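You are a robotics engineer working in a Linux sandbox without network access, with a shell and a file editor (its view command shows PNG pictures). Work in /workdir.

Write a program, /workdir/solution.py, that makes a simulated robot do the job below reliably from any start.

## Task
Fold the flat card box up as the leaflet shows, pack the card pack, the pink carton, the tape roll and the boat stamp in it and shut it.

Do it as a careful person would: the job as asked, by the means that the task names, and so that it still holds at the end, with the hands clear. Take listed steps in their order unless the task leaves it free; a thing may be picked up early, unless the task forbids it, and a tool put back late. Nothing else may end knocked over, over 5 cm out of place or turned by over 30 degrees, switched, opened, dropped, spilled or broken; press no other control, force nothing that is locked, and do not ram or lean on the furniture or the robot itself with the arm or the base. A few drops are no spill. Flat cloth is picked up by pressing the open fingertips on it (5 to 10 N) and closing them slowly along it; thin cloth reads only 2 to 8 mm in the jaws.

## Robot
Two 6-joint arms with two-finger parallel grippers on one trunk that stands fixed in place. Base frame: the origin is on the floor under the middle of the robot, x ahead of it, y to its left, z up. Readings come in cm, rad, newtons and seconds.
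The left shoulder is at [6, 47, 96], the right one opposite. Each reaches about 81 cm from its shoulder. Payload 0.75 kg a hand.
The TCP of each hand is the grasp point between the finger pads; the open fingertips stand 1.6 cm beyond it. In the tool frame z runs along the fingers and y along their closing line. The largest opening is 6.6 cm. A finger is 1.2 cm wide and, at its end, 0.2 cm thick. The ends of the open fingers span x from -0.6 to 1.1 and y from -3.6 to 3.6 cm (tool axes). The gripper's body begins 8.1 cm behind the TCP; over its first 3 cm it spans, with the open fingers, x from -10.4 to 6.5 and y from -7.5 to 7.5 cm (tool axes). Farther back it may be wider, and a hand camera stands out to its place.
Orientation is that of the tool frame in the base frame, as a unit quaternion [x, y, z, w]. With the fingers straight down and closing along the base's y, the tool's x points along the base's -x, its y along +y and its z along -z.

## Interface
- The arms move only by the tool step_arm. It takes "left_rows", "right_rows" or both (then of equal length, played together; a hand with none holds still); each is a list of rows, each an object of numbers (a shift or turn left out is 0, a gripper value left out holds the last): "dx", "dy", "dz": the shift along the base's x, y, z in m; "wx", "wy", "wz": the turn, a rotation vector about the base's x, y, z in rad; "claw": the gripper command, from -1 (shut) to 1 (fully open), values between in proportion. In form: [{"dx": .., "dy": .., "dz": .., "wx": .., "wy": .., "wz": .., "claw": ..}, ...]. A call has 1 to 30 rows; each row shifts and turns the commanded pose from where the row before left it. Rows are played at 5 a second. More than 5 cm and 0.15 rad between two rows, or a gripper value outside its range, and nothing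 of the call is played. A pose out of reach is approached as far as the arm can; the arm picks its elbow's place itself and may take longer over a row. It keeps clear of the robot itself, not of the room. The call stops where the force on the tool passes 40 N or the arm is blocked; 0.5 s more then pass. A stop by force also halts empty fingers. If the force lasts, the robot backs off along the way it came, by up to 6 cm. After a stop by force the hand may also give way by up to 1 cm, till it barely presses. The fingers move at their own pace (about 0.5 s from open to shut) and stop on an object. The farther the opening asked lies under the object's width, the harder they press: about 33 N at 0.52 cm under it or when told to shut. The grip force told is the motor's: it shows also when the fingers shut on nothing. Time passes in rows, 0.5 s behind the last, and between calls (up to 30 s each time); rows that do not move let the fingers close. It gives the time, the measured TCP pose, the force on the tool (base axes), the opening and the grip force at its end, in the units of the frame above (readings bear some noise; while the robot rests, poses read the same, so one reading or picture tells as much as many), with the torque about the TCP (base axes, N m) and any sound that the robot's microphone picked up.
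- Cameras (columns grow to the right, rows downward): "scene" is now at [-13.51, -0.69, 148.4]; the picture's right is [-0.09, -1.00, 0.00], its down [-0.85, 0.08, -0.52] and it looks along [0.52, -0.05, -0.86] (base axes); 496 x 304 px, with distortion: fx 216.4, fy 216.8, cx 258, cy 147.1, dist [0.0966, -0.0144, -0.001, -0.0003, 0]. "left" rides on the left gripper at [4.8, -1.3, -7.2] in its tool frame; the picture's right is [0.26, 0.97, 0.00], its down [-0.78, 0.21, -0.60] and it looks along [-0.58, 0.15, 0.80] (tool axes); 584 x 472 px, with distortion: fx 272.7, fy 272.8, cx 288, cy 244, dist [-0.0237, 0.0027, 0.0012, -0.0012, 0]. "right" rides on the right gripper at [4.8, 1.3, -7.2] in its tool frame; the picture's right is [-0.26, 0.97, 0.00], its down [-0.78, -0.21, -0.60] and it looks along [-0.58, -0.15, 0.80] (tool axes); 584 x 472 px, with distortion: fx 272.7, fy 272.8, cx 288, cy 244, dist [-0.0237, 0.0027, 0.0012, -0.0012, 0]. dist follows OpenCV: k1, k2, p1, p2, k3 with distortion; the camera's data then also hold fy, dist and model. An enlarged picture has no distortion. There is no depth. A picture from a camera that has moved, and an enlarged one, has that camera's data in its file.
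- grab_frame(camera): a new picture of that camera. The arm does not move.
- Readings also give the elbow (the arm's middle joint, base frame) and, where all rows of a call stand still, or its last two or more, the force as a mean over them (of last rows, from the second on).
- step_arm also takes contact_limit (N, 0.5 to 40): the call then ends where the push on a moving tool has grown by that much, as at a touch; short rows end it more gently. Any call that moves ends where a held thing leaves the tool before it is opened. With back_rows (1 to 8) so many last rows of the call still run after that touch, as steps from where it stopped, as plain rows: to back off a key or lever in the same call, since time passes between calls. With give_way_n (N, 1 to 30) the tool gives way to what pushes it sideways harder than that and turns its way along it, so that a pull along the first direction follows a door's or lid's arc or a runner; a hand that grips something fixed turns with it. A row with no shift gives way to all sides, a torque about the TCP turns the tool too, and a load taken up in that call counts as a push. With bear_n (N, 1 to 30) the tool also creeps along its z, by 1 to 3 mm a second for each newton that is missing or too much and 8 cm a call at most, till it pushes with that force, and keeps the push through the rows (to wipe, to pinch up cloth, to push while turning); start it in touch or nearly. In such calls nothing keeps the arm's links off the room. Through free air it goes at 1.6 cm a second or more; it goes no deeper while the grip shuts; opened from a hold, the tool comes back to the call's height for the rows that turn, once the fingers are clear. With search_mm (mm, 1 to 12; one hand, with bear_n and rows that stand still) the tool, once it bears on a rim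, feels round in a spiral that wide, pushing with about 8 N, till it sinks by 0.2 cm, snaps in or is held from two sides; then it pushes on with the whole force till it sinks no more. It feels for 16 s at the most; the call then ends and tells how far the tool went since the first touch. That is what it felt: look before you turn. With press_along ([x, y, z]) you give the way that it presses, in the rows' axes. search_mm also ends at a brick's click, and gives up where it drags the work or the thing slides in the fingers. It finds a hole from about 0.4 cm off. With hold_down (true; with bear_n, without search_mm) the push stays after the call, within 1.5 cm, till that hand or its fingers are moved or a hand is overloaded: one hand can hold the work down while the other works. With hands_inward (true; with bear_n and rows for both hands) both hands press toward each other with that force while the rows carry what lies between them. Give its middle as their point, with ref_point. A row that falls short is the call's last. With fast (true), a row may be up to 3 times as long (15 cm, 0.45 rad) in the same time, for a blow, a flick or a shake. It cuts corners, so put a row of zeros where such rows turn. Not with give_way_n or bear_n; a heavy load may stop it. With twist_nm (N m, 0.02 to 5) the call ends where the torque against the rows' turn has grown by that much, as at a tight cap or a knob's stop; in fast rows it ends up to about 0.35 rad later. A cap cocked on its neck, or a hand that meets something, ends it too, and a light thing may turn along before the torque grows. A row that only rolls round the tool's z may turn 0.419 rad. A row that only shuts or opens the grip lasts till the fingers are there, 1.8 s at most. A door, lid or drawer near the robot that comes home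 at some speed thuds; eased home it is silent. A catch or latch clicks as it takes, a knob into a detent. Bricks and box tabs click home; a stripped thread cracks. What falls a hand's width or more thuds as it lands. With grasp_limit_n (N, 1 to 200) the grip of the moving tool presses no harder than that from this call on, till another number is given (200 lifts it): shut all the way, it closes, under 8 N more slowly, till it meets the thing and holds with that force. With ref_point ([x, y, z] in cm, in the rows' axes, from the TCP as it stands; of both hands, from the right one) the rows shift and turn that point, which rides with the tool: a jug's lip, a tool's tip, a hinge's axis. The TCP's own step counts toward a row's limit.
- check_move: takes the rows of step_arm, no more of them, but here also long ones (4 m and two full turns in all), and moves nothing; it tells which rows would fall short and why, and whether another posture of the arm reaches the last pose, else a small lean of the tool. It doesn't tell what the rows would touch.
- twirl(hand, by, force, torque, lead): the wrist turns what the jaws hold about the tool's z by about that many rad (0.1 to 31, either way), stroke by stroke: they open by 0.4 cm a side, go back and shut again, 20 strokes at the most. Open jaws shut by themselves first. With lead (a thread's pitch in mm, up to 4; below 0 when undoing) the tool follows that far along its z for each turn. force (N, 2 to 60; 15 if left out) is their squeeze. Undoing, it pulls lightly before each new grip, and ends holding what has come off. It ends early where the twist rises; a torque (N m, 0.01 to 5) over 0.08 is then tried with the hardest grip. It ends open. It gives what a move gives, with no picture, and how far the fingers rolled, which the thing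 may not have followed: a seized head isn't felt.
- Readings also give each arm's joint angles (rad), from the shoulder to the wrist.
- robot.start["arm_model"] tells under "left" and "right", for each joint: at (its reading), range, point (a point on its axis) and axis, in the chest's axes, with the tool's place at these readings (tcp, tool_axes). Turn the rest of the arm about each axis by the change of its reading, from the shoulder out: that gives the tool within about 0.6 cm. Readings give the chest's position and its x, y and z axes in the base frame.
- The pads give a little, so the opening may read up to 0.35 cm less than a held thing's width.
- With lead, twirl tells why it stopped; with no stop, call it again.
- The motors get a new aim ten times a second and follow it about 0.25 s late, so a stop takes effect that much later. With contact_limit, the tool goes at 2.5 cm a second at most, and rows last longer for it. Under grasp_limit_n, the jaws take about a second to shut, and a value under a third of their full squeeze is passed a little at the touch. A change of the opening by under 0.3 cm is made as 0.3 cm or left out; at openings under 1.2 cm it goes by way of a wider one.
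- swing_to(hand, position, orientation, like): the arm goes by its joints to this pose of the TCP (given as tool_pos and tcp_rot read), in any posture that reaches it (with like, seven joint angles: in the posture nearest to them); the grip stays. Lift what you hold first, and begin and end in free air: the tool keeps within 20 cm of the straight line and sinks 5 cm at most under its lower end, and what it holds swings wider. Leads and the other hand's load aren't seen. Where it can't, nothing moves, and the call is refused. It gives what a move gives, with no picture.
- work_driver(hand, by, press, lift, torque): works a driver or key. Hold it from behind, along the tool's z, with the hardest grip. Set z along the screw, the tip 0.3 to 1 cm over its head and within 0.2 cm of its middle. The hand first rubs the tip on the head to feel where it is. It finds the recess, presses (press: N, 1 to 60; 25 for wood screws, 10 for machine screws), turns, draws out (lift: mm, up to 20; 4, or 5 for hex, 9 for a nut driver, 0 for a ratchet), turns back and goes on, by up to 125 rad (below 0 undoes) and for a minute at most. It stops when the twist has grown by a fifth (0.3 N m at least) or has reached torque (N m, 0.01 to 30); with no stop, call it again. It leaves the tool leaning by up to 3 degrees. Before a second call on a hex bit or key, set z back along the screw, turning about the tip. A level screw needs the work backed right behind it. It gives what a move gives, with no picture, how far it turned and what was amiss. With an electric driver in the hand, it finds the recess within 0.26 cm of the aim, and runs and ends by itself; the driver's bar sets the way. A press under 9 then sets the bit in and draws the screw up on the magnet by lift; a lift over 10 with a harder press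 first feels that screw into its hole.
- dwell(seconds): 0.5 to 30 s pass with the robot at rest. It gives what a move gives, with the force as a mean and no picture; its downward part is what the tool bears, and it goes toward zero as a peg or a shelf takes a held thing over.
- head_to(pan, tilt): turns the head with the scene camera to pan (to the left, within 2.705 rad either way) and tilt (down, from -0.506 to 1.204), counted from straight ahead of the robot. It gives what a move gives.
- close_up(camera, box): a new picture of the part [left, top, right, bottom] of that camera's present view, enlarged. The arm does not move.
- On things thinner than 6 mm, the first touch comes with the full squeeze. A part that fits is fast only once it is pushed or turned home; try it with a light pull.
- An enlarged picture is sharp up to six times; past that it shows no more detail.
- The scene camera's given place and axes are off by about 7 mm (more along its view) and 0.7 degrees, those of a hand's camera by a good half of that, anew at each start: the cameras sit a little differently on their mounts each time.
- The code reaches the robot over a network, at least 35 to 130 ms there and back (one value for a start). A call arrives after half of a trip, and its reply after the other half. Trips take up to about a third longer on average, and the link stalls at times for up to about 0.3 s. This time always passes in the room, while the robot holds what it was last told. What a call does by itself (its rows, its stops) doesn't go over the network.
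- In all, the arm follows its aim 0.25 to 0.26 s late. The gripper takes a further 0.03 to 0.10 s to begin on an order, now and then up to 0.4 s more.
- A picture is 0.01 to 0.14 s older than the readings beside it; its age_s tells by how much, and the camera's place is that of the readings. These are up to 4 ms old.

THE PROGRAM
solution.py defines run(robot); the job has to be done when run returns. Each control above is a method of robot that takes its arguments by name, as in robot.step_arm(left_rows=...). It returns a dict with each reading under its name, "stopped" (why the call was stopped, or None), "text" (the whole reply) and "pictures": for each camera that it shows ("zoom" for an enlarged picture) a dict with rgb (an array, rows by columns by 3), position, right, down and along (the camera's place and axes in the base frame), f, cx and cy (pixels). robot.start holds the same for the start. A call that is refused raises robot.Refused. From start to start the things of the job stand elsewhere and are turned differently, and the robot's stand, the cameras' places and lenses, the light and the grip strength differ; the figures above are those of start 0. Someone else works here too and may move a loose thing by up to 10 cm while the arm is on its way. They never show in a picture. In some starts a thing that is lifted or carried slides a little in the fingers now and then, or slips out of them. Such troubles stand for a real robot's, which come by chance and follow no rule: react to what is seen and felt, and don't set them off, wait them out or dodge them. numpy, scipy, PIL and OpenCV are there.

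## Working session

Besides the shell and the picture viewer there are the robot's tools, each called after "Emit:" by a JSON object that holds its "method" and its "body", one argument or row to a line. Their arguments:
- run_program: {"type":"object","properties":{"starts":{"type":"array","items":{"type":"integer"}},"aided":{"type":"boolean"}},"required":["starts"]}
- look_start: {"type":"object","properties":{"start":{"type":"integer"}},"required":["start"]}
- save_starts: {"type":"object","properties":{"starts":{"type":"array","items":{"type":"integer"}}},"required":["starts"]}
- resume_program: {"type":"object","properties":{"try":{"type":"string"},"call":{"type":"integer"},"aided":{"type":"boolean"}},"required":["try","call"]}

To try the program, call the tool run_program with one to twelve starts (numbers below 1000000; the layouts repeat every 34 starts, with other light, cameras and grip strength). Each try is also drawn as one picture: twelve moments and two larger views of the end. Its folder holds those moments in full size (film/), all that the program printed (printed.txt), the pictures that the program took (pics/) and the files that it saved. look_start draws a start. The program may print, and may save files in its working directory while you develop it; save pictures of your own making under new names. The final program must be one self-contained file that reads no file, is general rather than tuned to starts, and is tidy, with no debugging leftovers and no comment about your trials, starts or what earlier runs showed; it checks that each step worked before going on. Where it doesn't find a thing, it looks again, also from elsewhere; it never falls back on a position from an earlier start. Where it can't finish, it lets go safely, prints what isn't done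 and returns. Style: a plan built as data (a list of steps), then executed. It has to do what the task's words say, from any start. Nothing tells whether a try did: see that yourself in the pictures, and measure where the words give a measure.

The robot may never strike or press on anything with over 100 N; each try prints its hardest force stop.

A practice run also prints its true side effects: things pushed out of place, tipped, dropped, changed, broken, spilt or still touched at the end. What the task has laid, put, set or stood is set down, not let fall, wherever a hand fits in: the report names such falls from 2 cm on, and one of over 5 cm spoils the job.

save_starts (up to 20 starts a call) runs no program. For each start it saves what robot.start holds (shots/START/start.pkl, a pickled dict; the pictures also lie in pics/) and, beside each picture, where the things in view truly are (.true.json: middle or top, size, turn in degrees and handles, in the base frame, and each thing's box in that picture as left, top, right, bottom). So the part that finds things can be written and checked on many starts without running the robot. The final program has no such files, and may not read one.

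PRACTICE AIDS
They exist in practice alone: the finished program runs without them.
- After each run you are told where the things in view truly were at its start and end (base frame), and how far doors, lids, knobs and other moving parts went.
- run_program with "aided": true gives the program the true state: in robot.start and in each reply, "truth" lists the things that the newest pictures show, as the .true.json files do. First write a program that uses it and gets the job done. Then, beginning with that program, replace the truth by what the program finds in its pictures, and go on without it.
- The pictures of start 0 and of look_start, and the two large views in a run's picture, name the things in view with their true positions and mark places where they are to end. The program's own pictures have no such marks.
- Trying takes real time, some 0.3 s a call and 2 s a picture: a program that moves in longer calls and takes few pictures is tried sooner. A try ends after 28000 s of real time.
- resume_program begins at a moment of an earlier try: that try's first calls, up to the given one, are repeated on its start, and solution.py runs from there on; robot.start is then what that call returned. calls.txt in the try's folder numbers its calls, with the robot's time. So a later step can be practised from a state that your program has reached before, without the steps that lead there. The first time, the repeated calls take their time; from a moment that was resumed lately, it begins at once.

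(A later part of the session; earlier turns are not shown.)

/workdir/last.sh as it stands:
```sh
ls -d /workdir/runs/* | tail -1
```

```bash
cd /workdir; cat $(./last.sh)/log.txt | cut -c1-200; tail -5 $(./last.sh)/printed.txt
```

```text
LOOK 5  [12.73 19.37] yaw -50 z 74.2 tilt 0 rs:82 rfe:91 ls:80 lbe:92
   chose move the box [0.86 0.   0.  ] ((0, 1), None)
   9 . l [-8.9 -0.   2.2] err [-0.1  0.1  0.2] w 0.21 23.1 [-6.  3.  5.] [14.18 19.56] yaw -40 z 74.1 tilt 0 rs:82 rfe:91 ls:80 lfe:-28 lbe:92
   10 . l [-9.1 -0.1  2.2] err [0.4 0.3 0.2] w 0.21 23.6 [-1.  6.  4.] [16.28 18.31] yaw -6 z 74.1 tilt 0 rs:82 rfe:91 ls:79 lfe:-31 lbe:92
   11 . l [-9.1 -0.1  2.2] err [-0.   0.1  0.3] w 0.21 24.0 [1. 8. 5.] [18.46 17.04] yaw 31 z 74.2 tilt 1 rs:82 rfe:91 ls:80 lfe:-42 lbe:92
   12 . l [-9.8  0.2  6.7] err [ 0.2  0.3 -0.2] w 1.99 0.1 [-1. -1. -5.] [18.43 17.01] yaw 31 z 74.1 tilt 0 rs:82 rfe:91 ls:80 lfe:-31 lbe:92
LOOK 16  [18.41 17.02] yaw 31 z 74.1 tilt 0 rs:82 rfe:91 rbe:-22 ls:80 lfe:-31 lbe:92
   chose fold the left front ear [0.68 0.05 0.  ] ((-10, 0, 1), (5, 10, 0, 0, 45))
   21 bear l [ 5.  10.3  0. ] err [0. 0. 0.] w 0.0 17.4 [ 0. -0. 29.] [18.43 17.01] yaw 31 z 74.2 tilt 0 rs:82 rfe:91 rbe:-22 ls:80 lfe:-31 lbe:92
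   28 urge r [-10.8 -10.    1.3] err [0.  0.2 0.2] w 0.0 17.6 [ 9.  8. -5.] [18.44 17.03] yaw 31 z 74.1 tilt 0 rs:82 rfe:91 rbe:-22 ls:80 lfe:-13 lbe:92
   30 urge r [ -8.8 -10.9   1.1] err [-0.1 -0.1  0. ] w 0.0 17.9 [ 8.  6. -6.] [18.44 17.03] yaw 31 z 74.2 tilt 0 rs:82 rfe:91 rbe:-22 ls:91 lfe:4 lbe:92
   32 urge r [ -6.7 -10.2   1.2] err [-0.1  0.1 -0. ] w 0.0 17.7 [ 7.  4. -5.] [18.44 17.03] yaw 31 z 74.2 tilt 0 rs:82 rfe:91 rbe:-22 ls:92 lfe:41 lbe:92
   35 urge r [-5.6 -8.9  1.2] err [ 0.3 -0.2  0.1] w 1.87 1.1 [-8. -6.  2.] [18.44 17.03] yaw 31 z 74.1 tilt 0 rs:82 rfe:91 rbe:-22 ls:91 lfe:77 lbe:92
   37 urge r [-7.3 -6.5  1.1] err [-0.   0.1 -0. ] w 5.98 0.9 [-10.  -7.   3.] [18.44 17.03] yaw 31 z 74.1 tilt 0 rs:82 rfe:91 rbe:-22 ls:89 lfe:110 lbe:92
   39 urge r [-7.8 -4.3  1.4] err [-0.1  0.2 -0.1] w 5.98 0.2 [-10.  -8.   1.] [18.44 17.03] yaw 31 z 74.1 tilt 0 rs:82 rfe:91 rbe:-22 ls:86 lfe:130 lbe:92
   40 urge r [-8.3 -3.6  1.4] err [-0.  -0.1 -0.1] w 5.98 0.5 [-13. -10.   2.] [18.44 17.03] yaw 31 z 74.1 tilt 0 rs:82 rfe:91 rbe:-22 ls:84 lfe:139 lbe:92
   41 . r [-8.5 -3.5  1.5] err [-0.1 -0.1 -0.1] w 0.73 24.1 [-1. -1.  2.] [18.44 17.03] yaw 31 z 74.1 tilt 0 rs:82 rfe:91 rbe:-22 ls:91 lfe:172 lbe:92
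   43 . r [-8.6 -3.3  6.3] err [-0.2  0.  -0.3] w 2.04 0.0 [ 3.  2. -5.] [18.44 17.03] yaw 31 z 74.1 tilt 0 rs:82 rfe:91 rbe:-22 ls:80 lfe:104 lbe:92
LOOK 50  [18.44 16.9 ] yaw 31 z 74.2 tilt 0 rs:82 rfe:91 rbe:-22 ls:80 lfe:92 lbe:92
   chose fold the right back ear [0.   0.06 0.  ] ((0, 0, -1), (-5, -14, 0, 0, 0))
   58 bear r [ -5.2 -14.2   0.2] err [0. 0. 0.] w 0.0 19.0 [ 3.  1. 24.] [18.44 16.91] yaw 31 z 74.2 tilt 0 rs:82 rfe:91 rbe:-22 ls:80 lfe:92 lbe:92
   62 urge l [10.  10.   1.2] err [ 0.  -0.   0.1] w 0.0 19.0 [ 4. -7. -5.] [18.45 16.9 ] yaw 31 z 74.2 tilt 0 rs:82 rfe:91 rbe:-9 ls:80 lfe:92 lbe:92
   64 urge l [ 7.9 10.1  1.2] err [-0.  -0.1  0.1] w 0.0 19.0 [ 5. -7. -4.] [18.45 16.9 ] yaw 31 z 74.2 tilt 0 rs:90 rfe:91 rbe:17 ls:80 lfe:92 lbe:92
   66 urge l [6.2 9.4 1.3] err [0.1 0.1 0. ] w 0.0 18.8 [ 4. -2. -4.] [18.45 16.9 ] yaw 31 z 74.2 tilt 0 rs:92 rfe:91 rbe:44 ls:80 lfe:92 lbe:92
   71 urge l [6.5 7.9 0.6] err [ 0.1 -0.  -0.4] w 3.76 0.2 [-3.  6.  3.] [18.65 17.1 ] yaw 30 z 74.2 tilt 0 rs:89 rfe:91 rbe:81 ls:80 lfe:92 lbe:92
   73 urge l [7.5 5.8 1.4] err [ 0.1  0.  -0.1] w 6.03 0.0 [-1.  7.  2.] [18.67 17.08] yaw 30 z 74.2 tilt 0 rs:87 rfe:91 rbe:107 ls:80 lfe:92 lbe:92
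   75 urge l [8.3 4.  1.5] err [-0.1 -0.  -0. ] w 6.03 0.2 [-3.  8.  3.] [18.67 17.08] yaw 30 z 74.2 tilt 0 rs:85 rfe:91 rbe:130 ls:80 lfe:92 lbe:92
   76 . l [8.4 3.4 1.6] err [ 0.3 -0.1 -0. ] w 0.63 24.0 [0. 5. 2.] [18.61 17.  ] yaw 30 z 74.1 tilt 0 rs:91 rfe:91 rbe:172 ls:80 lfe:92 lbe:92
   78 . l [8.1 3.4 6.5] err [-0.1  0.  -0.1] w 2.02 0.2 [ 1.  0. -5.] [18.57 16.98] yaw 31 z 74.2 tilt 0 rs:84 rfe:91 rbe:102 ls:80 lfe:92 lbe:92
LOOK 84  [18.55 17.01] yaw 31 z 74.2 tilt 0 rs:83 rfe:91 rbe:91 ls:80 lfe:92 lbe:92
   chose move the box [0.85 0.   0.  ] ((0, 1), None)
   88 . l [-9.  -0.2  1.9] err [ 0.3 -0.1 -0. ] w 0.21 24.2 [  0. -10.  -3.] [17.29 18.27] yaw 21 z 74.2 tilt 0 rs:83 rfe:91 rbe:91 ls:79 lfe:92 lbe:92
   89 . l [-9.  -0.2  2. ] err [ 0.3 -0.   0. ] w 0.21 24.0 [ 3. -6. -3.] [12.56 22.23] yaw -10 z 74.1 tilt 0 rs:83 rfe:91 rbe:91 ls:80 lfe:92 lbe:92
   90 . l [-10.   -0.1   6.6] err [ 0.   0.2 -0.3] w 1.99 0.2 [ 3. -2. -5.] [11.44 23.21] yaw -18 z 74.1 tilt 0 rs:83 rfe:91 rbe:91 ls:79 lfe:92 lbe:92
LOOK 95  [11.42 23.2 ] yaw -18 z 74.1 tilt 0 rs:83 rfe:91 rbe:91 ls:79 lfe:92 lbe:92
   chose roll the front wall [0.11 0.33 0.31] ((0, 30, 0, 10, 1), (0, 3.5, 30, 90, 225))
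   104 bear l [-0.5  3.7  0.2] err [0. 0. 0.] w 0.0 18.0 [ 2.  1. 23.] [11.46 23.19] yaw -18 z 74.1 tilt 0 rs:83 rfe:91 rbe:91 ls:79 lfe:92 lbe:92
   113 urge r [ -0.7 -14.9   0.9] err [0.2 0.3 0.6] w 0.0 18.4 [  1. -10.   4.] [11.98 23.24] yaw -17 z 74.1 tilt 0 fw:11 wt:11 iw:10 rs:83 rfe:91 rbe:91 ls:79 lfe:91 lbe:92
   116 urge r [ -0.9 -12.    5.3] err [-0.1 -0.2 -0.3] w 0.0 18.8 [ 1. -9.  4.] [11.99 23.22] yaw -17 z 74.1 tilt 0 fw:40 wt:24 iw:11 rs:83 rfe:91 rbe:91 ls:79 lfe:91 lbe:92
   120 urge r [-0.5 -7.1  6.9] err [-0.1 -0.1  0.2] w 2.35 0.1 [ -6. -11.   4.] [11.98 23.24] yaw -17 z 74.1 tilt 0 fw:91 wt:18 iw:6 rs:83 rfe:99 rbe:91 ls:79 lfe:95 lbe:92
STOP stopped in row 1 (right hand): the force on the tool passed its limit at 40 N (the readings are from after the
   123 urge r [-0.5 -6.6  5.1] err [0. 0. 0.] w 5.9 0.0 [2. 3. 4.] [12.15 23.26] yaw -17 z 74.1 tilt 0 fw:94 wt:58 iw:20 rs:80 rfe:126 rbe:91 ls:80 lfe:120 lbe:92
end 123
TROUBLE the right hand was stopped
```

```bash
cd /workdir; ls; ls dev; wc -l dev/*.py; cat bx.sh b.sh last.sh
```

```text
__pycache__
b.sh
bx.sh
dev
last.sh
mont.py
pics
runs
shots
solution.py
start0
tmp
vis.py
box.py
cal.py
calib.py
core.py
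dbg.py
e.py
fold.py
moves.py
old
plan.py
sight.py
steps.py
x.py
y.py
   97 dev/box.py
    1 dev/cal.py
   92 dev/calib.py
  241 dev/core.py
   49 dev/dbg.py
    6 dev/e.py
  119 dev/fold.py
   79 dev/moves.py
  175 dev/plan.py
  157 dev/sight.py
  138 dev/steps.py
   67 dev/x.py
   56 dev/y.py
 1277 total
cd /workdir; ./b.sh core box plan fold moves steps cal dbg x e
cd /workdir; F=""; for n in "$@"; do F="$F dev/$n.py"; done; cat $F > solution.py; python3 -m py_compile solution.py
ls -d /workdir/runs/* | tail -1
```

```bash
cd /workdir; cat dev/core.py dev/box.py
```

```text
import cv2
import numpy as np
from scipy.spatial.distance import cdist
from scipy.spatial.transform import Rotation

UP = np.array([0.0, 0.0, 1.0])
TABLE = 74.0                # height of the table top
DECK_X, DECK_Z = 17.5, 82.5  # front edge and top of the robot's own deck
TIP = 1.6                   # the fingertips stand this far beyond the TCP
OPEN = 6.6


class Trouble(Exception):
    """A step could not be done as planned."""


def unit(v):
    v = np.asarray(v, float)
    return v / np.linalg.norm(v)


def turn(vector):
    return cv2.Rodrigues(np.asarray(vector, float))[0]


def rotvec(R):
    return Rotation.from_matrix(R).as_rotvec()


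def about(axis, degrees):
    return turn(unit(axis) * np.radians(degrees))


def cross(a, b):
    return np.array([a[1] * b[2] - a[2] * b[1], a[2] * b[0] - a[0] * b[2], a[0] * b[1] - a[1] * b[0]])


def frame(z, y):
    """Tool axes with the fingers along z and the closing line as near to y as may be."""
    z = unit(z)
    y = unit(np.asarray(y, float) - z * np.dot(y, z))
    return np.stack([cross(y, z), y, z], 1)


class Arm:
    """Closed-form kinematics, elbow up and wrist bent one way only.

    Joints: heading, upper arm's elevation, elbow bend, forearm roll, wrist bend, tool roll.
    `errors` holds the joints' offsets, then the shift and the tilt of the arm's foot.
    """
    LOW = np.array([-3.0, 0.165, 0.12, -3.0, 0.2, -3.0])
    HIGH = np.array([3.0, 2.9, 2.85, 3.0, 2.15, 3.0])
    STIFFNESS = np.array([250, 250, 280, 150, 200, 150])    # N m per rad

    def __init__(self, shoulder, lengths, errors=np.zeros(11)):
        self.upper, self.fore, self.hand = lengths
        self.offsets, self.shoulder, self.foot = errors[:6], shoulder + errors[6:9], turn(np.r_[errors[9:11], 0])

    @staticmethod
    def axes(heading, elevation):
        c, s, ce, se = np.cos(heading), np.sin(heading), np.cos(elevation), np.sin(elevation)
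        return np.array([[ce * c, ce * s, se], [-s, c, 0], [-se * c, -se * s, ce]])

    def joints(self, p, R):
        _, y, z = R.T @ self.foot
        a, b, w = self.upper, self.fore, (p - self.shoulder) @ self.foot - z * self.hand
        d, heading, slope = np.linalg.norm(w), np.arctan2(w[1], w[0]), np.arctan2(w[2], np.hypot(w[0], w[1]))
        up, down = np.arccos(np.clip([(a * a + d * d - b * b) / (2 * a * d), (b * b + d * d - a * a) / (2 * b * d)], -1, 1))
        f, s, n = self.axes(heading, slope - down)
        roll, bend = np.arctan2(z @ s, -z @ n), np.arccos(min(1.0, z @ f))
        pin = s * np.cos(roll) + n * np.sin(roll)
        return np.array([heading, slope + up, up + down, roll, bend, np.arctan2(cross(pin, y) @ z, pin @ y)]) - self.offsets

    def links(self, q):
        """Elbow, wrist, TCP and tool axes."""
        q = q + self.offsets
        elbow = self.shoulder + self.upper * self.foot @ self.axes(q[0], q[1])[0]
        f, s, n = self.axes(q[0], q[1] - q[2]) @ self.foot.T
        z = np.cos(q[4]) * f + np.sin(q[4]) * (s * np.sin(q[3]) - n * np.cos(q[3]))
        pin = s * np.cos(q[3]) + n * np.sin(q[3])
        y = pin * np.cos(q[5]) + cross(z, pin) * np.sin(q[5])
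        wrist = elbow + self.fore * f
        return elbow, wrist, wrist + self.hand * z, np.array([cross(y, z), y, z]).T

    def pose(self, q):
        return self.links(q)[2:]

    def give(self, q, force):
        """How far (cm) the command has to lie beyond the fingertips for them to push with this force (N)."""
        def tips(q):
            p, R = self.pose(q)
            return p + TIP * R[:, 2]
        J = np.array([(tips(q + d) - tips(q)) / 0.1 for d in np.eye(6) * 1e-3]).T
        return 100 * J @ (J.T @ force / self.STIFFNESS)

    def slack(self, q):
        return min((q - self.LOW).min(), (self.HIGH - q).min())

    def balls(self, q, width):
        """Spheres (x, y, z, radius) round the gripper and forearm; the first two are the fingertips."""
        elbow, wrist, p, R = self.links(q)
        half = width / 2
        tool = np.array([(0, s * (half + y), z, r) for y, z, r in
                         ((0.3, 0.8, 0.6), (0.7, -1.2, 1.0), (1.2, -3.6, 1.6), (1.1, -6.3, 1.8)) for s in (-1, 1)]
                        + [(-0.3, y, -9.4, 2.3) for y in (-5.6, -2.8, 0, 2.8, 5.6)]
                        + [(-5, 0, -11, 2.2), (-8.3, 0, -10.6, 2.9), (5, 0, -8.3, 1.9), (6, 0, -11, 2.3),
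                           (0, 0, -13, 3), (0, 0, -17, 3)])
        tool[:, :3] = p + tool[:, :3] @ R.T
        return np.vstack([tool] + [np.r_[wrist + (elbow - wrist) * t, 3.5] for t in np.linspace(0, 1, 6)])


def between(way, step, swing):
    """Poses along straight legs through the waypoints (position, axes, opening)."""
    for (p, R, w), (goal, G, w1) in zip(way, way[1:]):
        shift, spin = goal - p, rotvec(G @ R.T)
        n = int(max(1, np.ceil(np.linalg.norm(shift) / step), np.ceil(np.linalg.norm(spin) / swing)))
        for t in np.arange(1, n + 1) / n:
            yield p + shift * t, turn(spin * t) @ R, w + (w1 - w) * t


class Hand:
    """One arm with its gripper.

    `motors` is the arm as it is read and commanded, `arm` as it truly stands.
    Commands lead the wanted pose by the joints' friction and sag, and by `push` against a resistance.
    """

    def __init__(self, bot, side, model):
        self.bot, self.side = bot, side
        points = np.vstack([model["point"][1::2], model["tcp"]]) + bot.last["chest position"]
        self.build = points[0], np.linalg.norm(np.diff(points, axis=0), axis=1)
        self.motors = self.arm = Arm(*self.build)
        self.errors = np.zeros(17)
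        self.sag = np.radians([0, 0.9, -0.5, 0, 0, 0])
        self.band = np.radians([0.15, 0.7, 0.35, 0.2, 0.25, 0.2])
        self.doubt = np.array([np.diag(np.radians([0.3, band]) ** 2) for band in (0.1, 0.25, 0.15, 0.1, 0.1, 0.1)])
        self.restart()
        self.learnt_at = self.q

    def correct(self, errors):
        """Take these errors of the arm (11) and of its camera's mount (6) into account from now on."""
        self.errors, self.arm = errors, Arm(*self.build, errors)
        self.aim = (*self.pose, self.aim[2])

    def restart(self):
        """Go on from the measured pose after a call that has moved the command by itself."""
        self.aim, self.play, self.push, self.lost = (*self.pose, self.opening), np.zeros(6), np.zeros(6), True
        self.command = self.motors.pose(self.q + self.sag)

    @property
    def reading(self):
        last = self.bot.last
        return np.array(last[self.side + "_tool_pos"], float), Rotation.from_quat(last[self.side + "_tcp_rot"]).as_matrix()

    @property
    def q(self):
        return self.motors.joints(*self.reading)

    @property
    def pose(self):
        return self.arm.pose(self.q)

    @property
    def balls(self):
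        return self.arm.balls(self.q, self.opening)

    @property
    def opening(self):
        return self.bot.last[self.side + "_gripper_width"]

    @property
    def grip(self):
        return self.bot.last[self.side + "_finger_force"]

    @property
    def force(self):
        return np.array(self.bot.last[self.side + "_force"], float)

    def rows(self, poses):
        """The rows that lead through these poses; the hand takes it that they will be played."""
        q, (c, C), play, rows = self.arm.joints(*self.aim[:2]), self.command, self.play, []
        for p, R, width in poses:
            goal = self.arm.joints(p, R)
            if self.arm.slack(goal) < -0.05 or np.abs(goal - q).max() > 1.0:
                raise Trouble(f"the {self.side} arm can't get to {np.round(p)}")
            play, q = np.clip(play + (goal - q) / 0.002, -1, 1), goal
            a, A = self.motors.pose(q + self.band * play + self.sag + self.push)
            d = np.r_[(a - c) / 100, rotvec(A @ C.T)]
            n = int(np.ceil(max(np.linalg.norm(d[:3]) / 0.049, np.linalg.norm(d[3:]) / 0.147, 1e-6)))
            row = dict(zip(("dx", "dy", "dz", "wx", "wy", "wz"), map(float, d / n)))
            rows += [dict(row, claw=float(np.clip(2 * width / OPEN - 1, -1, 1)))] * n
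            c, C = a, A
        self.command, self.aim, self.play = (c, C), (p, R, width), play
        return rows

    def play_rows(self, poses, free, **options):
        if free:
            self.push = np.zeros(6)
        rows = self.rows(poses)
        for i in range(0, len(rows), 30):
            stopped = self.bot.call("step_arm", **{self.side + "_rows": rows[i:i + 30]}, **options)["stopped"]
            if stopped:
                self.restart()
                return stopped
        if free:
            self.learn()
        return None

    def learn(self):
        """Update sag and friction band of each joint from where a move through free air has ended."""
        q = self.q
        if self.lost:
            self.command, self.lost = self.motors.pose(q + self.sag + self.band * self.play), False
        self.doubt[:, 0, 0] += np.radians(0.05 + 1.0 * np.abs(q - self.learnt_at).max()) ** 2
        h = np.c_[np.ones(6), self.play]
        gain = np.einsum("jab,jb->ja", self.doubt, h)
        gain /= (gain * h).sum(1, keepdims=True) + np.radians(0.12) ** 2
        lead = self.motors.joints(*self.command) - q
        self.band = np.clip(self.band + gain[:, 1] * (lead - self.sag - self.band * self.play), 0, np.radians(1.3))
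        self.sag = lead - self.band * self.play
        self.doubt -= np.einsum("ja,jb,jbc->jac", gain, h, self.doubt)
        self.aim, self.learnt_at = (*self.pose, self.aim[2]), q

    def move(self, way, step=3.0, swing=0.11, free=False, **options):
        """Straight legs through the waypoints; returns why it was stopped, if it was."""
        return self.play_rows(between([self.aim] + list(way), step, swing), free, **options)


class Bot:
    def __init__(self, robot, models):
        self.robot, self.last = robot, robot.start
        self.left, self.right = (Hand(self, side, models[side]) for side in ("left", "right"))

    def other(self, hand):
        return self.left if hand is self.right else self.right

    def call(self, name, **arguments):
        reply = getattr(self.robot, name)(**arguments)
        if "left_tool_pos" in reply:
            self.last = reply
        return reply


# ---------------------------------------------------------------- the card box

CARD = 0.28                 # thickness of the card
HALF_U, HALF_V, WALL = 8.65, 6.66, 4.32


def oblong(u0, u1, v0, v1):
    return [(u0, v0), (u1, v0), (u1, v1), (u0, v1)]


def blank():
    """Panels of the flat blank: parent, a point of the crease, outward direction and outline.

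    u runs along the front wall to the right, v from the front wall to the lid.
    """
    tab = [(-8.0, -15.85), (-6.35, -15.85), (-6.35, -16.15), (-2.9, -16.15), (-2.9, -15.85)]
    panels = {
        "floor": (None, (0, 0), (0, 0), oblong(-HALF_U, HALF_U, -HALF_V, HALF_V)),
        "front wall": ("floor", (0, -HALF_V), (0, -1), oblong(-8.75, 8.75, -10.96, -HALF_V)),
        "wall top": ("front wall", (0, -10.96), (0, -1), oblong(-8.3, 8.3, -11.64, -10.96)),
        "inner wall": ("wall top", (0, -11.64), (0, -1),
                       [(-8.3, -11.64)] + tab + [(-u, v) for u, v in tab[::-1]] + [(8.3, -11.64)]),
        "back wall": ("floor", (0, HALF_V), (0, 1), oblong(-HALF_U, HALF_U, HALF_V, 10.98)),
        "lid": ("back wall", (0, 10.98), (0, 1), oblong(-8.21, 8.21, 10.98, 23.25)),
        "lid flap": ("lid", (0, 23.25), (0, 1), [(-7.75, 23.25), (7.75, 23.25), (6.55, 26.7), (-6.55, 26.7)]),
    }
    right = {
        "side": ("floor", (HALF_U, 0), (1, 0), oblong(HALF_U, 12.98, -6.31, 6.31)),
        "front ear": ("side", (10.85, -6.31), (0, -1),
                      [(8.93, -6.31), (8.93, -12), (11.8, -12), (12.78, -10), (12.78, -6.31)]),
        "back ear": ("side", (10.85, 6.31), (0, 1),
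                     [(8.93, 6.31), (12.78, 6.31), (12.78, 9.4), (11.8, 11.35), (8.93, 11.35)]),
        "lid wing": ("lid", (8.21, 17.1), (1, 0), [(8.21, 11.6), (8.9, 11.8), (9.6, 12.3), (10.3, 13.05), (11.0, 14.2),
                                                   (11.7, 15.5), (11.7, 21.3), (8.21, 22.6)]),
    }
    for hand, sign in (("right", 1), ("left", -1)):
        for name, (parent, crease, out, outline) in right.items():
            panels[f"{hand} {name}"] = (f"{hand} side" if parent == "side" else parent, (sign * crease[0], crease[1]),
                                        (sign * out[0], out[1]), [(sign * u, v) for u, v in outline][::sign])
    return {name: (parent, np.r_[crease, 0.0], np.r_[out, 0.0], np.c_[outline, np.zeros(len(outline))])
            for name, (parent, crease, out, outline) in panels.items()}


PANELS = blank()
CREASES = [name for name in PANELS if name != "floor"]


def spread(outline, step):
    """Points over a panel and along its rim."""
    low, high = outline.min(0), outline.max(0)
    grid = [(u, v) for u in np.arange(low[0] + step / 2, high[0], step) for v in np.arange(low[1] + step / 2, high[1], step)]
    inner = [(u, v, 0) for u, v in grid if cv2.pointPolygonTest(outline[:, :2].astype(np.float32), (u, v), False) > 0]
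    rim = [a + (b - a) * t for a, b in zip(outline, np.roll(outline, -1, 0))
           for t in np.arange(0, 1, step / max(step, np.linalg.norm(b - a)))]
    return np.array(inner + rim)


DOTS = {name: spread(panel[3], 1.5) for name, panel in PANELS.items()}


class Box:
    """Where the floor's middle is, how its axes lie, and the angle of each crease in degrees."""

    def __init__(self, middle, axes, angles=None):
        self.middle, self.axes = np.array(middle, float), np.array(axes, float)
        self.angles = dict(dict.fromkeys(CREASES, 0.0), **(angles or {}))

    @property
    def yaw(self):
        return np.degrees(np.arctan2(self.axes[1, 0], self.axes[0, 0]))

    def folded(self, angles):
        return Box(self.middle, self.axes, dict(self.angles, **angles))

    def place(self, name):
        """Rotation and shift that take a panel's points from the flat blank to the room."""
        parent, crease, out, _ = PANELS[name]
        if parent is None:
            return self.axes, self.middle
        R, t = self.place(parent)
        F = about(cross(out, UP), self.angles[name])
        return R @ F, t + R @ (crease - F @ crease)

    def point(self, name, u, v, w=0.0):
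        R, t = self.place(name)
        return R @ (u, v, w) + t

    def hinge(self, name):
        """The crease's middle, the way the panel would point unfolded, and the way it folds to."""
        parent, crease, out, _ = PANELS[name]
        R, t = self.place(parent)
        return R @ crease + t, R @ out, R[:, 2]

    def dots(self, names=PANELS):
        return np.vstack([DOTS[name] @ R.T + t for name in names for R, t in [self.place(name)]])
```

```bash
cd /workdir; cat dev/plan.py dev/fold.py
```

```text
# ---------------------------------------------------------------- choosing and reaching poses

FINGERS = 8                 # the first spheres of an arm are those of its fingers
ALONG, INWARD = unit([1, -1, 0]), unit([1, 1, 0])


def leaning(closing, lean=(0, 0, 0)):
    """Tool axes: fingers down, then the wrist leant along `lean`, whose length is in degrees."""
    R, degrees = frame(-UP, closing), np.linalg.norm(lean)
    return about(cross(UP, lean), degrees) @ R if degrees > 1e-6 else R


def at(point, R, width=0.0, finger=0):
    """The pose that has the fingertips' middle, or with finger = 1 or -1 that fingertip, at the point."""
    return point - R @ (0, finger * width / 2, TIP), R, width


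def shifted(pose, shift):
    return pose[0] + shift, pose[1], pose[2]


def gap_to_dots(balls, dots):
    return cdist(balls[:, :3], dots).min(1) - balls[:, 3]


def crowding(balls, others):
    gaps = cdist(balls[:, :3], others[:, :3]) - balls[:, 3:] - others[:, 3]
    return max(0.0, 1 - (gaps.min() - 1.0) / 3.0)


class Keep:
    """Points of the box to keep off: all of them with the gripper's body, those that stand up with the fingers too.

    The fingers may touch the panels named in `worked`.
    """

    def __init__(self, boxes, worked=()):
        self.body = np.vstack([box.dots() for box in boxes])
        rest = np.vstack([box.dots([name]) for box in boxes for name in PANELS if name not in worked] + [UP * 500])
        self.fingers = rest[rest[:, 2] > TABLE + 2.2]


def strain(hand, pose, keep, aloft=False):
    """How cramped a pose is (0 is free, 1 touches the room, the box or a joint's end), and the arm's spheres."""
    bot = hand.bot
    q = hand.arm.joints(*pose[:2])
    balls = hand.arm.balls(q, pose[2])
    x, z, r = balls[:, 0], balls[:, 2], balls[:, 3]
    body = slice(0 if aloft else FINGERS, None)
    beside = np.maximum(0, bot.table_edge - balls[:, :3] @ INWARD)
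    gaps = [(hand.arm.slack(q), 0.3),
            ((np.hypot(np.maximum(0, x - DECK_X), np.maximum(0, z - DECK_Z)) - r).min() - 1.0, 2.5),
            ((np.hypot(beside, np.maximum(0, z - TABLE)) - r)[body].min() - 0.3, 1.5),
            (gap_to_dots(balls[body], bot.things).min() - 0.5, 2.0),
            (gap_to_dots(balls[body], keep.body).min(), 1.5),
            (gap_to_dots(balls[:FINGERS], keep.fingers).min(), 1.2)]
    hand.why = int(np.argmax([1 - gap / wanted for gap, wanted in gaps]))
    return max(max(0.0, 1 - gap / wanted) for gap, wanted in gaps), balls


def rate(hand, make, settings, keep):
    """The workable settings of a stroke, best first: (cost, setting, spheres swept).

    `settings` holds pairs of an extra cost and the arguments with which `make` gives the stroke's poses.
    """
    rated, why = [], [0] * 7
    for extra, setting in settings:
        worst, swept, q0 = 0.0, [], None
        for pose in make(*setting):
            q = hand.arm.joints(*pose[:2])
            cramped, balls = strain(hand, pose, keep)
            worst, q0 = max(worst, cramped, 0 if q0 is None else np.abs(q - q0).max() - 1.2), q
            swept.append(balls)
            if worst >= 1:
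                why[hand.why if cramped >= 1 else 6] += 1
                break
        else:
            rated.append((extra + worst ** 2, setting, np.vstack(swept)))
    if not rated: log('   none fits', hand.side, why)
    return sorted(rated, key=lambda r: r[0])


def best_pair(firsts, seconds, what):
    """The settings for two hands that cost least together and keep the hands apart."""
    best, least = None, np.inf
    for a in firsts:
        for b in seconds:
            if a[0] + b[0] >= least:
                break
            crowded = crowding(a[2], b[2])
            if crowded < 1 and a[0] + b[0] + crowded ** 2 < least:
                best, least, parts = (a[1], b[1]), a[0] + b[0] + crowded ** 2, (a[0], b[0], crowded)
    if best is None:
        raise Trouble(f"there is no room to {what}")
    log('   chose', what, np.array(parts), best)
    return best


def choose(hand, make, settings, keep, what):
    """The best setting of a stroke while the other hand stays where it is."""
    return best_pair(rate(hand, make, settings, keep), [(0, None, hand.bot.other(hand).balls)], what)[0]


def travel(hand, goal, box):
    """Through free air to the goal, by the shortest of a few routes that keeps clear."""
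    arm, width = hand.arm, goal[2]
    q0, q1 = arm.joints(*hand.aim[:2]), arm.joints(*goal[:2])

    def raised(q, by):
        return q + by * np.array([0, 1, -0.3, 0, 0, 0])

    def drawn_in(q):
        return np.r_[q[0], 1.7, 2.0, 0, 1.25, (q0[5] + q1[5]) / 2]

    routes = [[]] + [[raised(q0, by), raised(q1, by)] for by in (0.1, 0.2, 0.35)]
    routes += [[raised(q0, by), drawn_in(q0), drawn_in(q1), raised(q1, by)] for by in (0.1, 0.3)]
    if abs(q1[0] - q0[0]) > 0.9:
        routes = routes[-2:]
    best, least = None, np.inf
    others, keep = hand.bot.other(hand).balls, Keep([box])

    def cramped(pose):
        own, balls = strain(hand, pose, keep, aloft=True)
        return max(own, crowding(balls, others))

    floor = max(0.3, *(cramped((*arm.pose(q), width)) for q in (q0, q1)))
    for route in routes:
        stops, poses = [q0] + route + [q1], []
        for a, b in zip(stops, stops[1:]):
            n = int(max(1, np.abs(b - a) @ [1, 0.7, 0.7, 0.7, 0.7, 0.7] / 0.13, abs(b[0] - a[0]) / 0.07))
            poses += [(*arm.pose(a + (b - a) * t), width) for t in np.arange(1, n + 1) / n]
        worst = max(map(cramped, poses))
        if worst < least:
            best, least = poses, worst
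        if worst <= floor + 0.1:
            break
    if least > max(1.0, floor + 0.1):
        raise Trouble(f"the {hand.side} hand finds no free way")
    if hand.play_rows(best, True):
        raise Trouble(f"the {hand.side} hand met something on its way")


def heading(degrees):
    return np.array([np.cos(np.radians(degrees)), np.sin(np.radians(degrees)), 0])


def leeway(bot, box):
    """How far (cm) the box is from the deck, from the other things, and from tipping off the table."""
    dots = box.dots()
    raised = dots[dots[:, 2] > TABLE + 2.6]
    return min(raised[:, 0].min(initial=99) - DECK_X - 0.3, cdist(dots, bot.things).min() - 0.5,
               box.middle @ INWARD - bot.table_edge - 4)


def fitted_in(bot, box):
    """The box shifted as little as will give it room."""
    shifts = sorted((np.array([x, y, 0.0]) for x in range(-5, 6) for y in range(-5, 8)), key=np.linalg.norm)
    best, least = None, np.inf
    for shift in shifts:
        if np.linalg.norm(shift) >= least:
            break
        moved = Box(box.middle + shift, box.axes, box.angles)
        cost = np.linalg.norm(shift) + 8 * max(0, 1.0 - leeway(bot, moved))
        if cost < least:
            best, least = moved, cost
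    return best


def passage(bot, box, middle, yaw):
    """States of the box on a clear way over the table to that place."""
    count = int(max(abs(yaw - box.yaw) / 12, np.linalg.norm(middle - box.middle) / 4)) + 1
    return [box] + [fitted_in(bot, Box(box.middle + (middle - box.middle) * t, about(UP, box.yaw + (yaw - box.yaw) * t), box.angles))
                    for t in np.arange(1, count + 1) / count]


# ---------------------------------------------------------------- strokes: the poses of a hand, given the box

def grip_pose(box, name, along, reach, width, skew, flip, off=0.0):
    """Jaws about a panel, the tips `reach` from its crease and `off` to its outer side."""
    c, out, normal = box.hinge(name)
    axis = cross(out, normal)
    F = about(axis, box.angles[name])
    R = F @ about(normal, skew) @ frame(-out, normal * flip)
    return at(c + axis * along + F @ (out * reach - normal * off), R, width)


def backed(pose, by):
    return shifted(pose, -by * pose[1][:, 2])


def pin_stroke(box, name):
    def make(u, v, tilt, toward, spin):
        return [at(box.point(name, u, v, CARD / 2), leaning(heading(spin), heading(toward) * tilt))]
    return make


def pin_settings(spots):
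    leans = [(0, 0)] + [(tilt, toward) for tilt in (15, 30) for toward in range(0, 360, 45)]
    return [(cost + tilt / 150, (u, v, tilt, toward, spin))
            for cost, u, v in spots for tilt, toward in leans for spin in range(0, 360, 45)]


def skews(limit, step=10):
    return [(abs(skew) / 100, (skew, flip)) for skew in range(-limit, limit + 1, step) for flip in (1, -1)]


def start_stroke(box):
    """Take the overhanging right front ear in the jaws and turn the right side up by it."""
    def make(skew, flip):
        def pose(angle, width, off=0.0):
            return grip_pose(box.folded({"right side": angle}), "right side", 9.0, 1.6, width, skew, flip, off)
        return [backed(pose(45, 6, 2), 4), pose(45, 6, 2), pose(45, 2.5, 0.6), pose(45, 0)] + \
               [pose(angle, 0) for angle in (60, 75, 90, 100, 85, 70, 52)] + [pose(52, 3), backed(pose(52, 3), 5)]
    return make


def wall_stroke(name, along, boxes, reach=2.0):
    """Take a wall in the jaws, lead it through these states of the box and let go."""
    def make(skew, flip):
        def pose(box, width):
            low = np.clip((75 - box.angles[name]) / 25, 0, 1)
            return grip_pose(box, name, along, reach, width, skew, flip, -0.22 * low * width)
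        return [backed(pose(boxes[0], 3), 4), pose(boxes[0], 3)] + [pose(box, 0) for box in boxes] + \
               [pose(boxes[-1], 2), backed(pose(boxes[-1], 2), 5)]
    return make


def hinged(box, name, by):
    """The box with that panel left where it is and all the rest turned up about its crease."""
    c, out, normal = box.hinge(name)
    F = about(cross(out, normal), -by)
    return Box(c + F @ (box.middle - c), F @ box.axes, dict(box.angles, **{name: box.angles[name] + by}))


def press_stroke(box, name, length):
    """One finger pad pushes a raised panel over, and its tip lays it flat."""
    c, out, normal = box.hinge(name)
    axis, start = cross(out, normal), box.angles[name] - 8

    def make(along, first, last, skew, flip):
        def pose(angle):
            lean = np.interp(angle, [45, 110], [first, last])
            L, F = about(axis, -lean), about(axis, angle)
            way = L @ -normal if angle < 90 - lean else F @ -out
            edge = c + axis * along + F @ (out * length - normal * CARD / 2)
            point = edge + way * min(np.interp(angle, [40, 70], [1.3, 0.9]), (edge[2] - TABLE - 0.45) / max(0.1, -way[2]))
            return at(point, L @ about(out, skew) @ frame(-normal, out * flip), 4.0, flip)
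        poses = [pose(angle) for angle in np.linspace(start, 136, int((136 - start) / 12) + 2)]
        return [shifted(poses[0], out * 1.2)] + poses
    return make


def ear_stroke(box, name):
    """One fingertip drags an ear round, low down so that the side wall stays up; then the jaws pinch the two together."""
    crease, out = PANELS[name][1:3]
    inward, out, up = box.axes @ (-np.sign(crease[0]), 0, 0), box.axes @ out, box.axes[:, 2]
    foot, radius = box.point("floor", np.sign(crease[0]) * HALF_U, crease[1]), 4.4 if "front" in name else 3.9

    spin = cross(out, inward)

    def make(skew, last, flip):
        def pose(angle):
            late, F = np.interp(angle, [45, 100], [0, 1]), about(spin, np.clip(angle, -50, 25))
            R = leaning(inward * flip, (1 - late) * F @ (skew * out - 23 * inward) + late * (skew * out - last * inward))
            point = foot + radius * about(spin, angle) @ out + up * np.interp(angle, [0, 90], [1.1, 1.5])
            return at(point, R, np.interp(angle, [45, 85], [0, 6]), flip)
        first = min(box.angles[name], 100) - 28
        poses = [pose(angle) for angle in np.linspace(first, 130, int((130 - first) / 15) + 2)]
        return poses + [at(foot - out * 3.0 + inward * 0.3 + up * 1.6, poses[-1][1], width) for width in (3.5, 0.0)]
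    return make


FRONT = ("front wall", "wall top", "inner wall")
ROLL = [(-3, 0, 0), (10, 5, 3), (25, 12, 6), (42, 20, 10), (62, 22, 10), (80, 22, 8), (91, 26, 10), (92, 38, 14), (91, 50, 20),
        (84, 58, 30), (80, 64, 42), (81, 70, 52), (83, 75, 62), (86, 79, 72), (88, 82, 81)]


def roll_stroke(box):
    """One finger lifts the front wall and rolls its inner part over; then the jaws pinch the two together."""
    U, V, W = box.axes.T

    def make(u, first, last, skew, flip):
        def pose(angles):
            total, bent = sum(angles), box.folded(dict(zip(FRONT, angles)))
            lean = np.interp(total, [30, 120, 190], [first, last, 0])
            R = about(U, lean) @ about(V, skew) @ frame(-W, V * flip)
            point = bent.point("inner wall", u, -15.85, -CARD / 2)
            point += 1.8 * R[:, 2] if total < 90 - lean else np.interp(total, [100, 150], [1.3, 0.8]) * bent.place("inner wall")[0][:, 1]
            return at(point, R, np.interp(total, [120, 170, 200, 220, 237, 251], [0, 5.8, 5.8, 4.2, 3.0, 2.1]), flip)
        poses = [pose(angles) for angles in ROLL]
        return [shifted(poses[0], -V * 3)] + poses + [at(box.point("floor", u, -6.3, 1.0), poses[-1][1], 0.0)]
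    return make
```

```bash
cd /workdir; cat dev/moves.py dev/steps.py
```

```text
# ---------------------------------------------------------------- plain moves

PARK = {"left": np.array([30.0, 42.0, 100.0]), "right": np.array([34.0, -30.0, 100.0])}
STILL = [{"dx": 0.0}]


def natural(hand, point, spin=0.0):
    """Tool axes that lean toward the shoulder only as far as the reach needs."""
    back = (hand.arm.shoulder - point) * (1, 1, 0)
    lean = np.clip((np.linalg.norm(back) - 55) * 2.6, 0, 45)
    return leaning(about(UP, spin) @ cross(back, UP), unit(back) * lean)


def park(hand, box):
    place = PARK[hand.side]
    if np.linalg.norm(hand.pose[0] - place) > 4:
        travel(hand, (place, natural(hand, place), OPEN), box)


def lead(hand, way, step=0.8, free=False):
    """Follow the poses; where the opening changes much, the hand waits for its fingers."""
    poses, width = [], hand.aim[2]
    for pose in way:
        poses += [pose] * (3 if abs(pose[2] - width) > 1.4 else 1)
        width = pose[2]
    if hand.move(poses, step, 0.08, free):
        raise Trouble(f"the {hand.side} hand was stopped")


def urge(hand, way, most=0.07):
    """Follow the poses against a resistance: the command runs ahead by what the hand falls short."""
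    for pose in way:
        for _ in range(3):
            lead(hand, [pose])
            hand.push = np.clip(hand.push + 0.8 * (hand.arm.joints(*pose[:2]) - hand.q), -most, most)
            if np.linalg.norm(hand.pose[0] - pose[0]) < 0.45:
                break


def ease(hand):
    """Take the push out of the command."""
    hand.push, hand.aim = np.zeros(6), (*hand.pose, hand.aim[2])


def settle(hand, pose):
    for _ in range(4):
        lead(hand, [pose], 1.0, True)
        if np.linalg.norm(hand.pose[0] - pose[0]) < 0.15:
            break


def hover(hand, pose, box, height=6.0):
    travel(hand, shifted(pose, UP * height), box)


def alight(hand, pose):
    lead(hand, [shifted(pose, UP * 2)], 3.0, True)
    settle(hand, pose)


def bear(hand, newtons, direction=-UP, **options):
    """Creep on till the fingertips push that hard in this direction."""
    beyond = hand.arm.give(hand.q, direction * (newtons + 3))
    hand.bot.call("step_arm", **{hand.side + "_rows": STILL * 10}, bear_n=newtons, press_along=unit(beyond).tolist(), **options)
    hand.restart()
    hand.command = (hand.command[0] + beyond, hand.command[1])


def pin(hand, pose, newtons=20):
    """From above the pose, set the fingertips down and keep them pushing."""
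    alight(hand, shifted(pose, UP * 0.6))
    bear(hand, newtons, hold_down=True)


def rise(hand, by=7.0):
    p, R = hand.pose
    lead(hand, [(p + unit(UP - R[:, 2]) * d, R, hand.aim[2]) for d in (0.1, 0.5, 1.2, by)], 3.0, True)


# ---------------------------------------------------------------- the steps

def slide(bot, goal, yaw):
    """Both hands bear on the blank and draw it over the table."""
    hands, down = (bot.left, bot.right), dict(bear_n=6, press_along=[0, 0, -1])
    spots = {bot.left: ((-2, 16), 0), bot.right: ((4, 0), 120)}
    box = look(bot)
    for attempt in range(4):
        log('slide', brief(box))
        if np.linalg.norm(box.middle - goal) < 1.0 and abs(box.yaw - yaw) < 3:
            break
        ways = {}
        for hand, (spot, spin) in spots.items():
            path = [box.middle + (goal - box.middle) * t + about(UP, box.yaw + (yaw - box.yaw) * t) @ (*spot, CARD / 2)
                    for t in np.linspace(0, 1, 15)]
            ways[hand] = [at(point, natural(hand, point, spin)) for point in path]
        if attempt == 0:
            for hand in hands:
                hover(hand, ways[hand][0], box)
                alight(hand, shifted(ways[hand][0], UP * 0.6))
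            bot.call("step_arm", left_rows=STILL * 8, right_rows=STILL * 8, **down)
        rows = {}
        for hand in hands:
            hand.restart()
            off = hand.pose[0] - ways[hand][0][0]
            rows[hand] = hand.rows([shifted(pose, off) for pose in ways[hand][1:]])
        count = max(map(len, rows.values()))
        bot.call("step_arm", **{hand.side + "_rows": r + STILL * (count - len(r)) for hand, r in rows.items()}, **down)
        for hand in hands:
            hand.restart()
        box = see(bot)
    for hand in hands:
        rise(hand)


def pinned(hand, make, settings, keep, box, panel, spots, what, pin_keep=None):
    """Choose a stroke and a hold for the other hand, set the hold, and bring the hand to the stroke's start."""
    holder, hold = hand.bot.other(hand), pin_stroke(box, panel)
    setting, spot = best_pair(rate(hand, make, settings, keep),
                              rate(holder, hold, pin_settings(spots), pin_keep or Keep([box])), what)
    way = make(*setting)
    hover(hand, way[0], box)
    hover(holder, hold(*spot)[0], box)
    pin(holder, hold(*spot)[0])
    alight(hand, way[0])
    return setting, way


def start_side(bot):
    box = look(bot)
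    _, way = pinned(bot.right, start_stroke(box), skews(30), Keep([box], PANELS), box, "floor", [(0, -2, 4), (0, 2, 5), (0.02, -6, 4)],
                    "lift the right side")
    lead(bot.right, way[1:])
    rise(bot.right)
    rise(bot.left)


def carry(bot, hand, name, goal, yaw, along=-1):
    box = look(bot)
    make = wall_stroke(name, along, passage(bot, box, goal, yaw))
    way = make(*choose(hand, make, skews(40), Keep([box], PANELS), "move the box"))
    hover(hand, way[0], box)
    alight(hand, way[0])
    lead(hand, way[1:])
    rise(hand)


def start_left_side(bot):
    box = look(bot)
    angle = box.angles["right side"]
    up = [hinged(box, "left side", a).folded({"right side": angle - a * 0.2}) for a in (0, 10, 20, 30, 40, 47, 53, 45, 37, 29)]
    down = [hinged(box, "left side", a) for a in (20, 10, 0)]
    setting, way = pinned(bot.right, wall_stroke("right side", -1.5, up + down), skews(40), Keep([box], PANELS), box, "left side",
                          [(0, -11, v) for v in (0, 4, -4)], "lift the left side", Keep(up[:8:2]))
    lead(bot.right, way[1:2 + len(up)], 1.5)
    shot(bot)
    rise(bot.left)
    lead(bot.right, way[2 + len(up):], 1.5)
    rise(bot.right)


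def press_side(bot, hand, name):
    box = look(bot)
    sign = 1 if "left" in name else -1
    settings = [(abs(skew) / 100 + abs(last - 20) / 200 + abs(first - 25) / 200 + abs(along) / 100, (along, first, last, skew, flip))
                for along in (-3, 0, 3) for first in (15, 30) for last in (10, 25) for skew in range(-30, 31, 15) for flip in (1, -1)]
    _, way = pinned(hand, press_stroke(box, name, 4.33), settings, Keep([box], PANELS), box, "floor",
                    [(0, sign * 3, v) for v in (-4, 0, 4)], "fold the " + name)
    out = box.hinge(name)[1]
    urge(hand, way[1:])
    bear(hand, 22, unit(-UP - 0.4 * out))
    shot(bot)
    p, R = hand.pose
    lead(hand, [(p + UP * z + out * x, R, 4.0) for x, z in ((1, 3), (3, 5), (3, 9))], 2.0, True)
    rise(bot.other(hand))


def ear_spots(name):
    u, v = (-1 if "right" in name else 1), (1 if "front" in name else -1)
    return [(0, u * a, v * b) for a, b in ((4, 3), (0, 3), (4, -2))] + [(0.05, u * a, v * b) for a, b in ((5, 10), (0, 10), (5, 14))]


EAR_SETTINGS = [(abs(skew) / 100 + abs(last) / 100, (skew, last, flip))
                for skew in range(-30, 31, 10) for last in (-10, 0, 10) for flip in (1, -1)]


def fold_ear(bot, hand, name):
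    box = look(bot)
    _, way = pinned(hand, ear_stroke(box, name), EAR_SETTINGS, Keep([box], (name, PANELS[name][0])), box, "floor", ear_spots(name), "fold the " + name)
    urge(hand, way[1:-2], 0.03)
    ease(hand)
    lead(hand, way[-2:])
    shot(bot)
    p, R, _ = way[-1]
    lead(hand, [(p, R, 2.0), (p + UP * 5, R, 2.0)], 1.5)
    rise(hand, 3)
    rise(bot.other(hand))


ROLL_SETTINGS = [(abs(skew) / 100 + abs(u) / 100 + abs(first - 30) / 200, (u, first, last, skew, flip))
                 for u in (0, 2) for first in (20, 30) for last in (0, 15) for skew in range(-30, 31, 10) for flip in (1, -1)]
ROLL_SPOTS = [(abs(v) / 30, u, v) for u in (-4, 0, 4) for v in (0, 2, 3.5)]


def roll_front(bot, hand):
    box = look(bot)
    _, way = pinned(hand, roll_stroke(box), ROLL_SETTINGS, Keep([box], FRONT), box, "floor", ROLL_SPOTS, "roll the front wall")
    urge(hand, way[1:-1], 0.04)
    shot(bot)
    ease(hand)
    lead(hand, way[-1:])
    shot(bot)
    p, R, _ = way[-1]
    lead(hand, [(p, R, 2.5), (p + UP * 5, R, 2.5)], 1.5)
    rise(hand, 3)
    rise(bot.other(hand))
```

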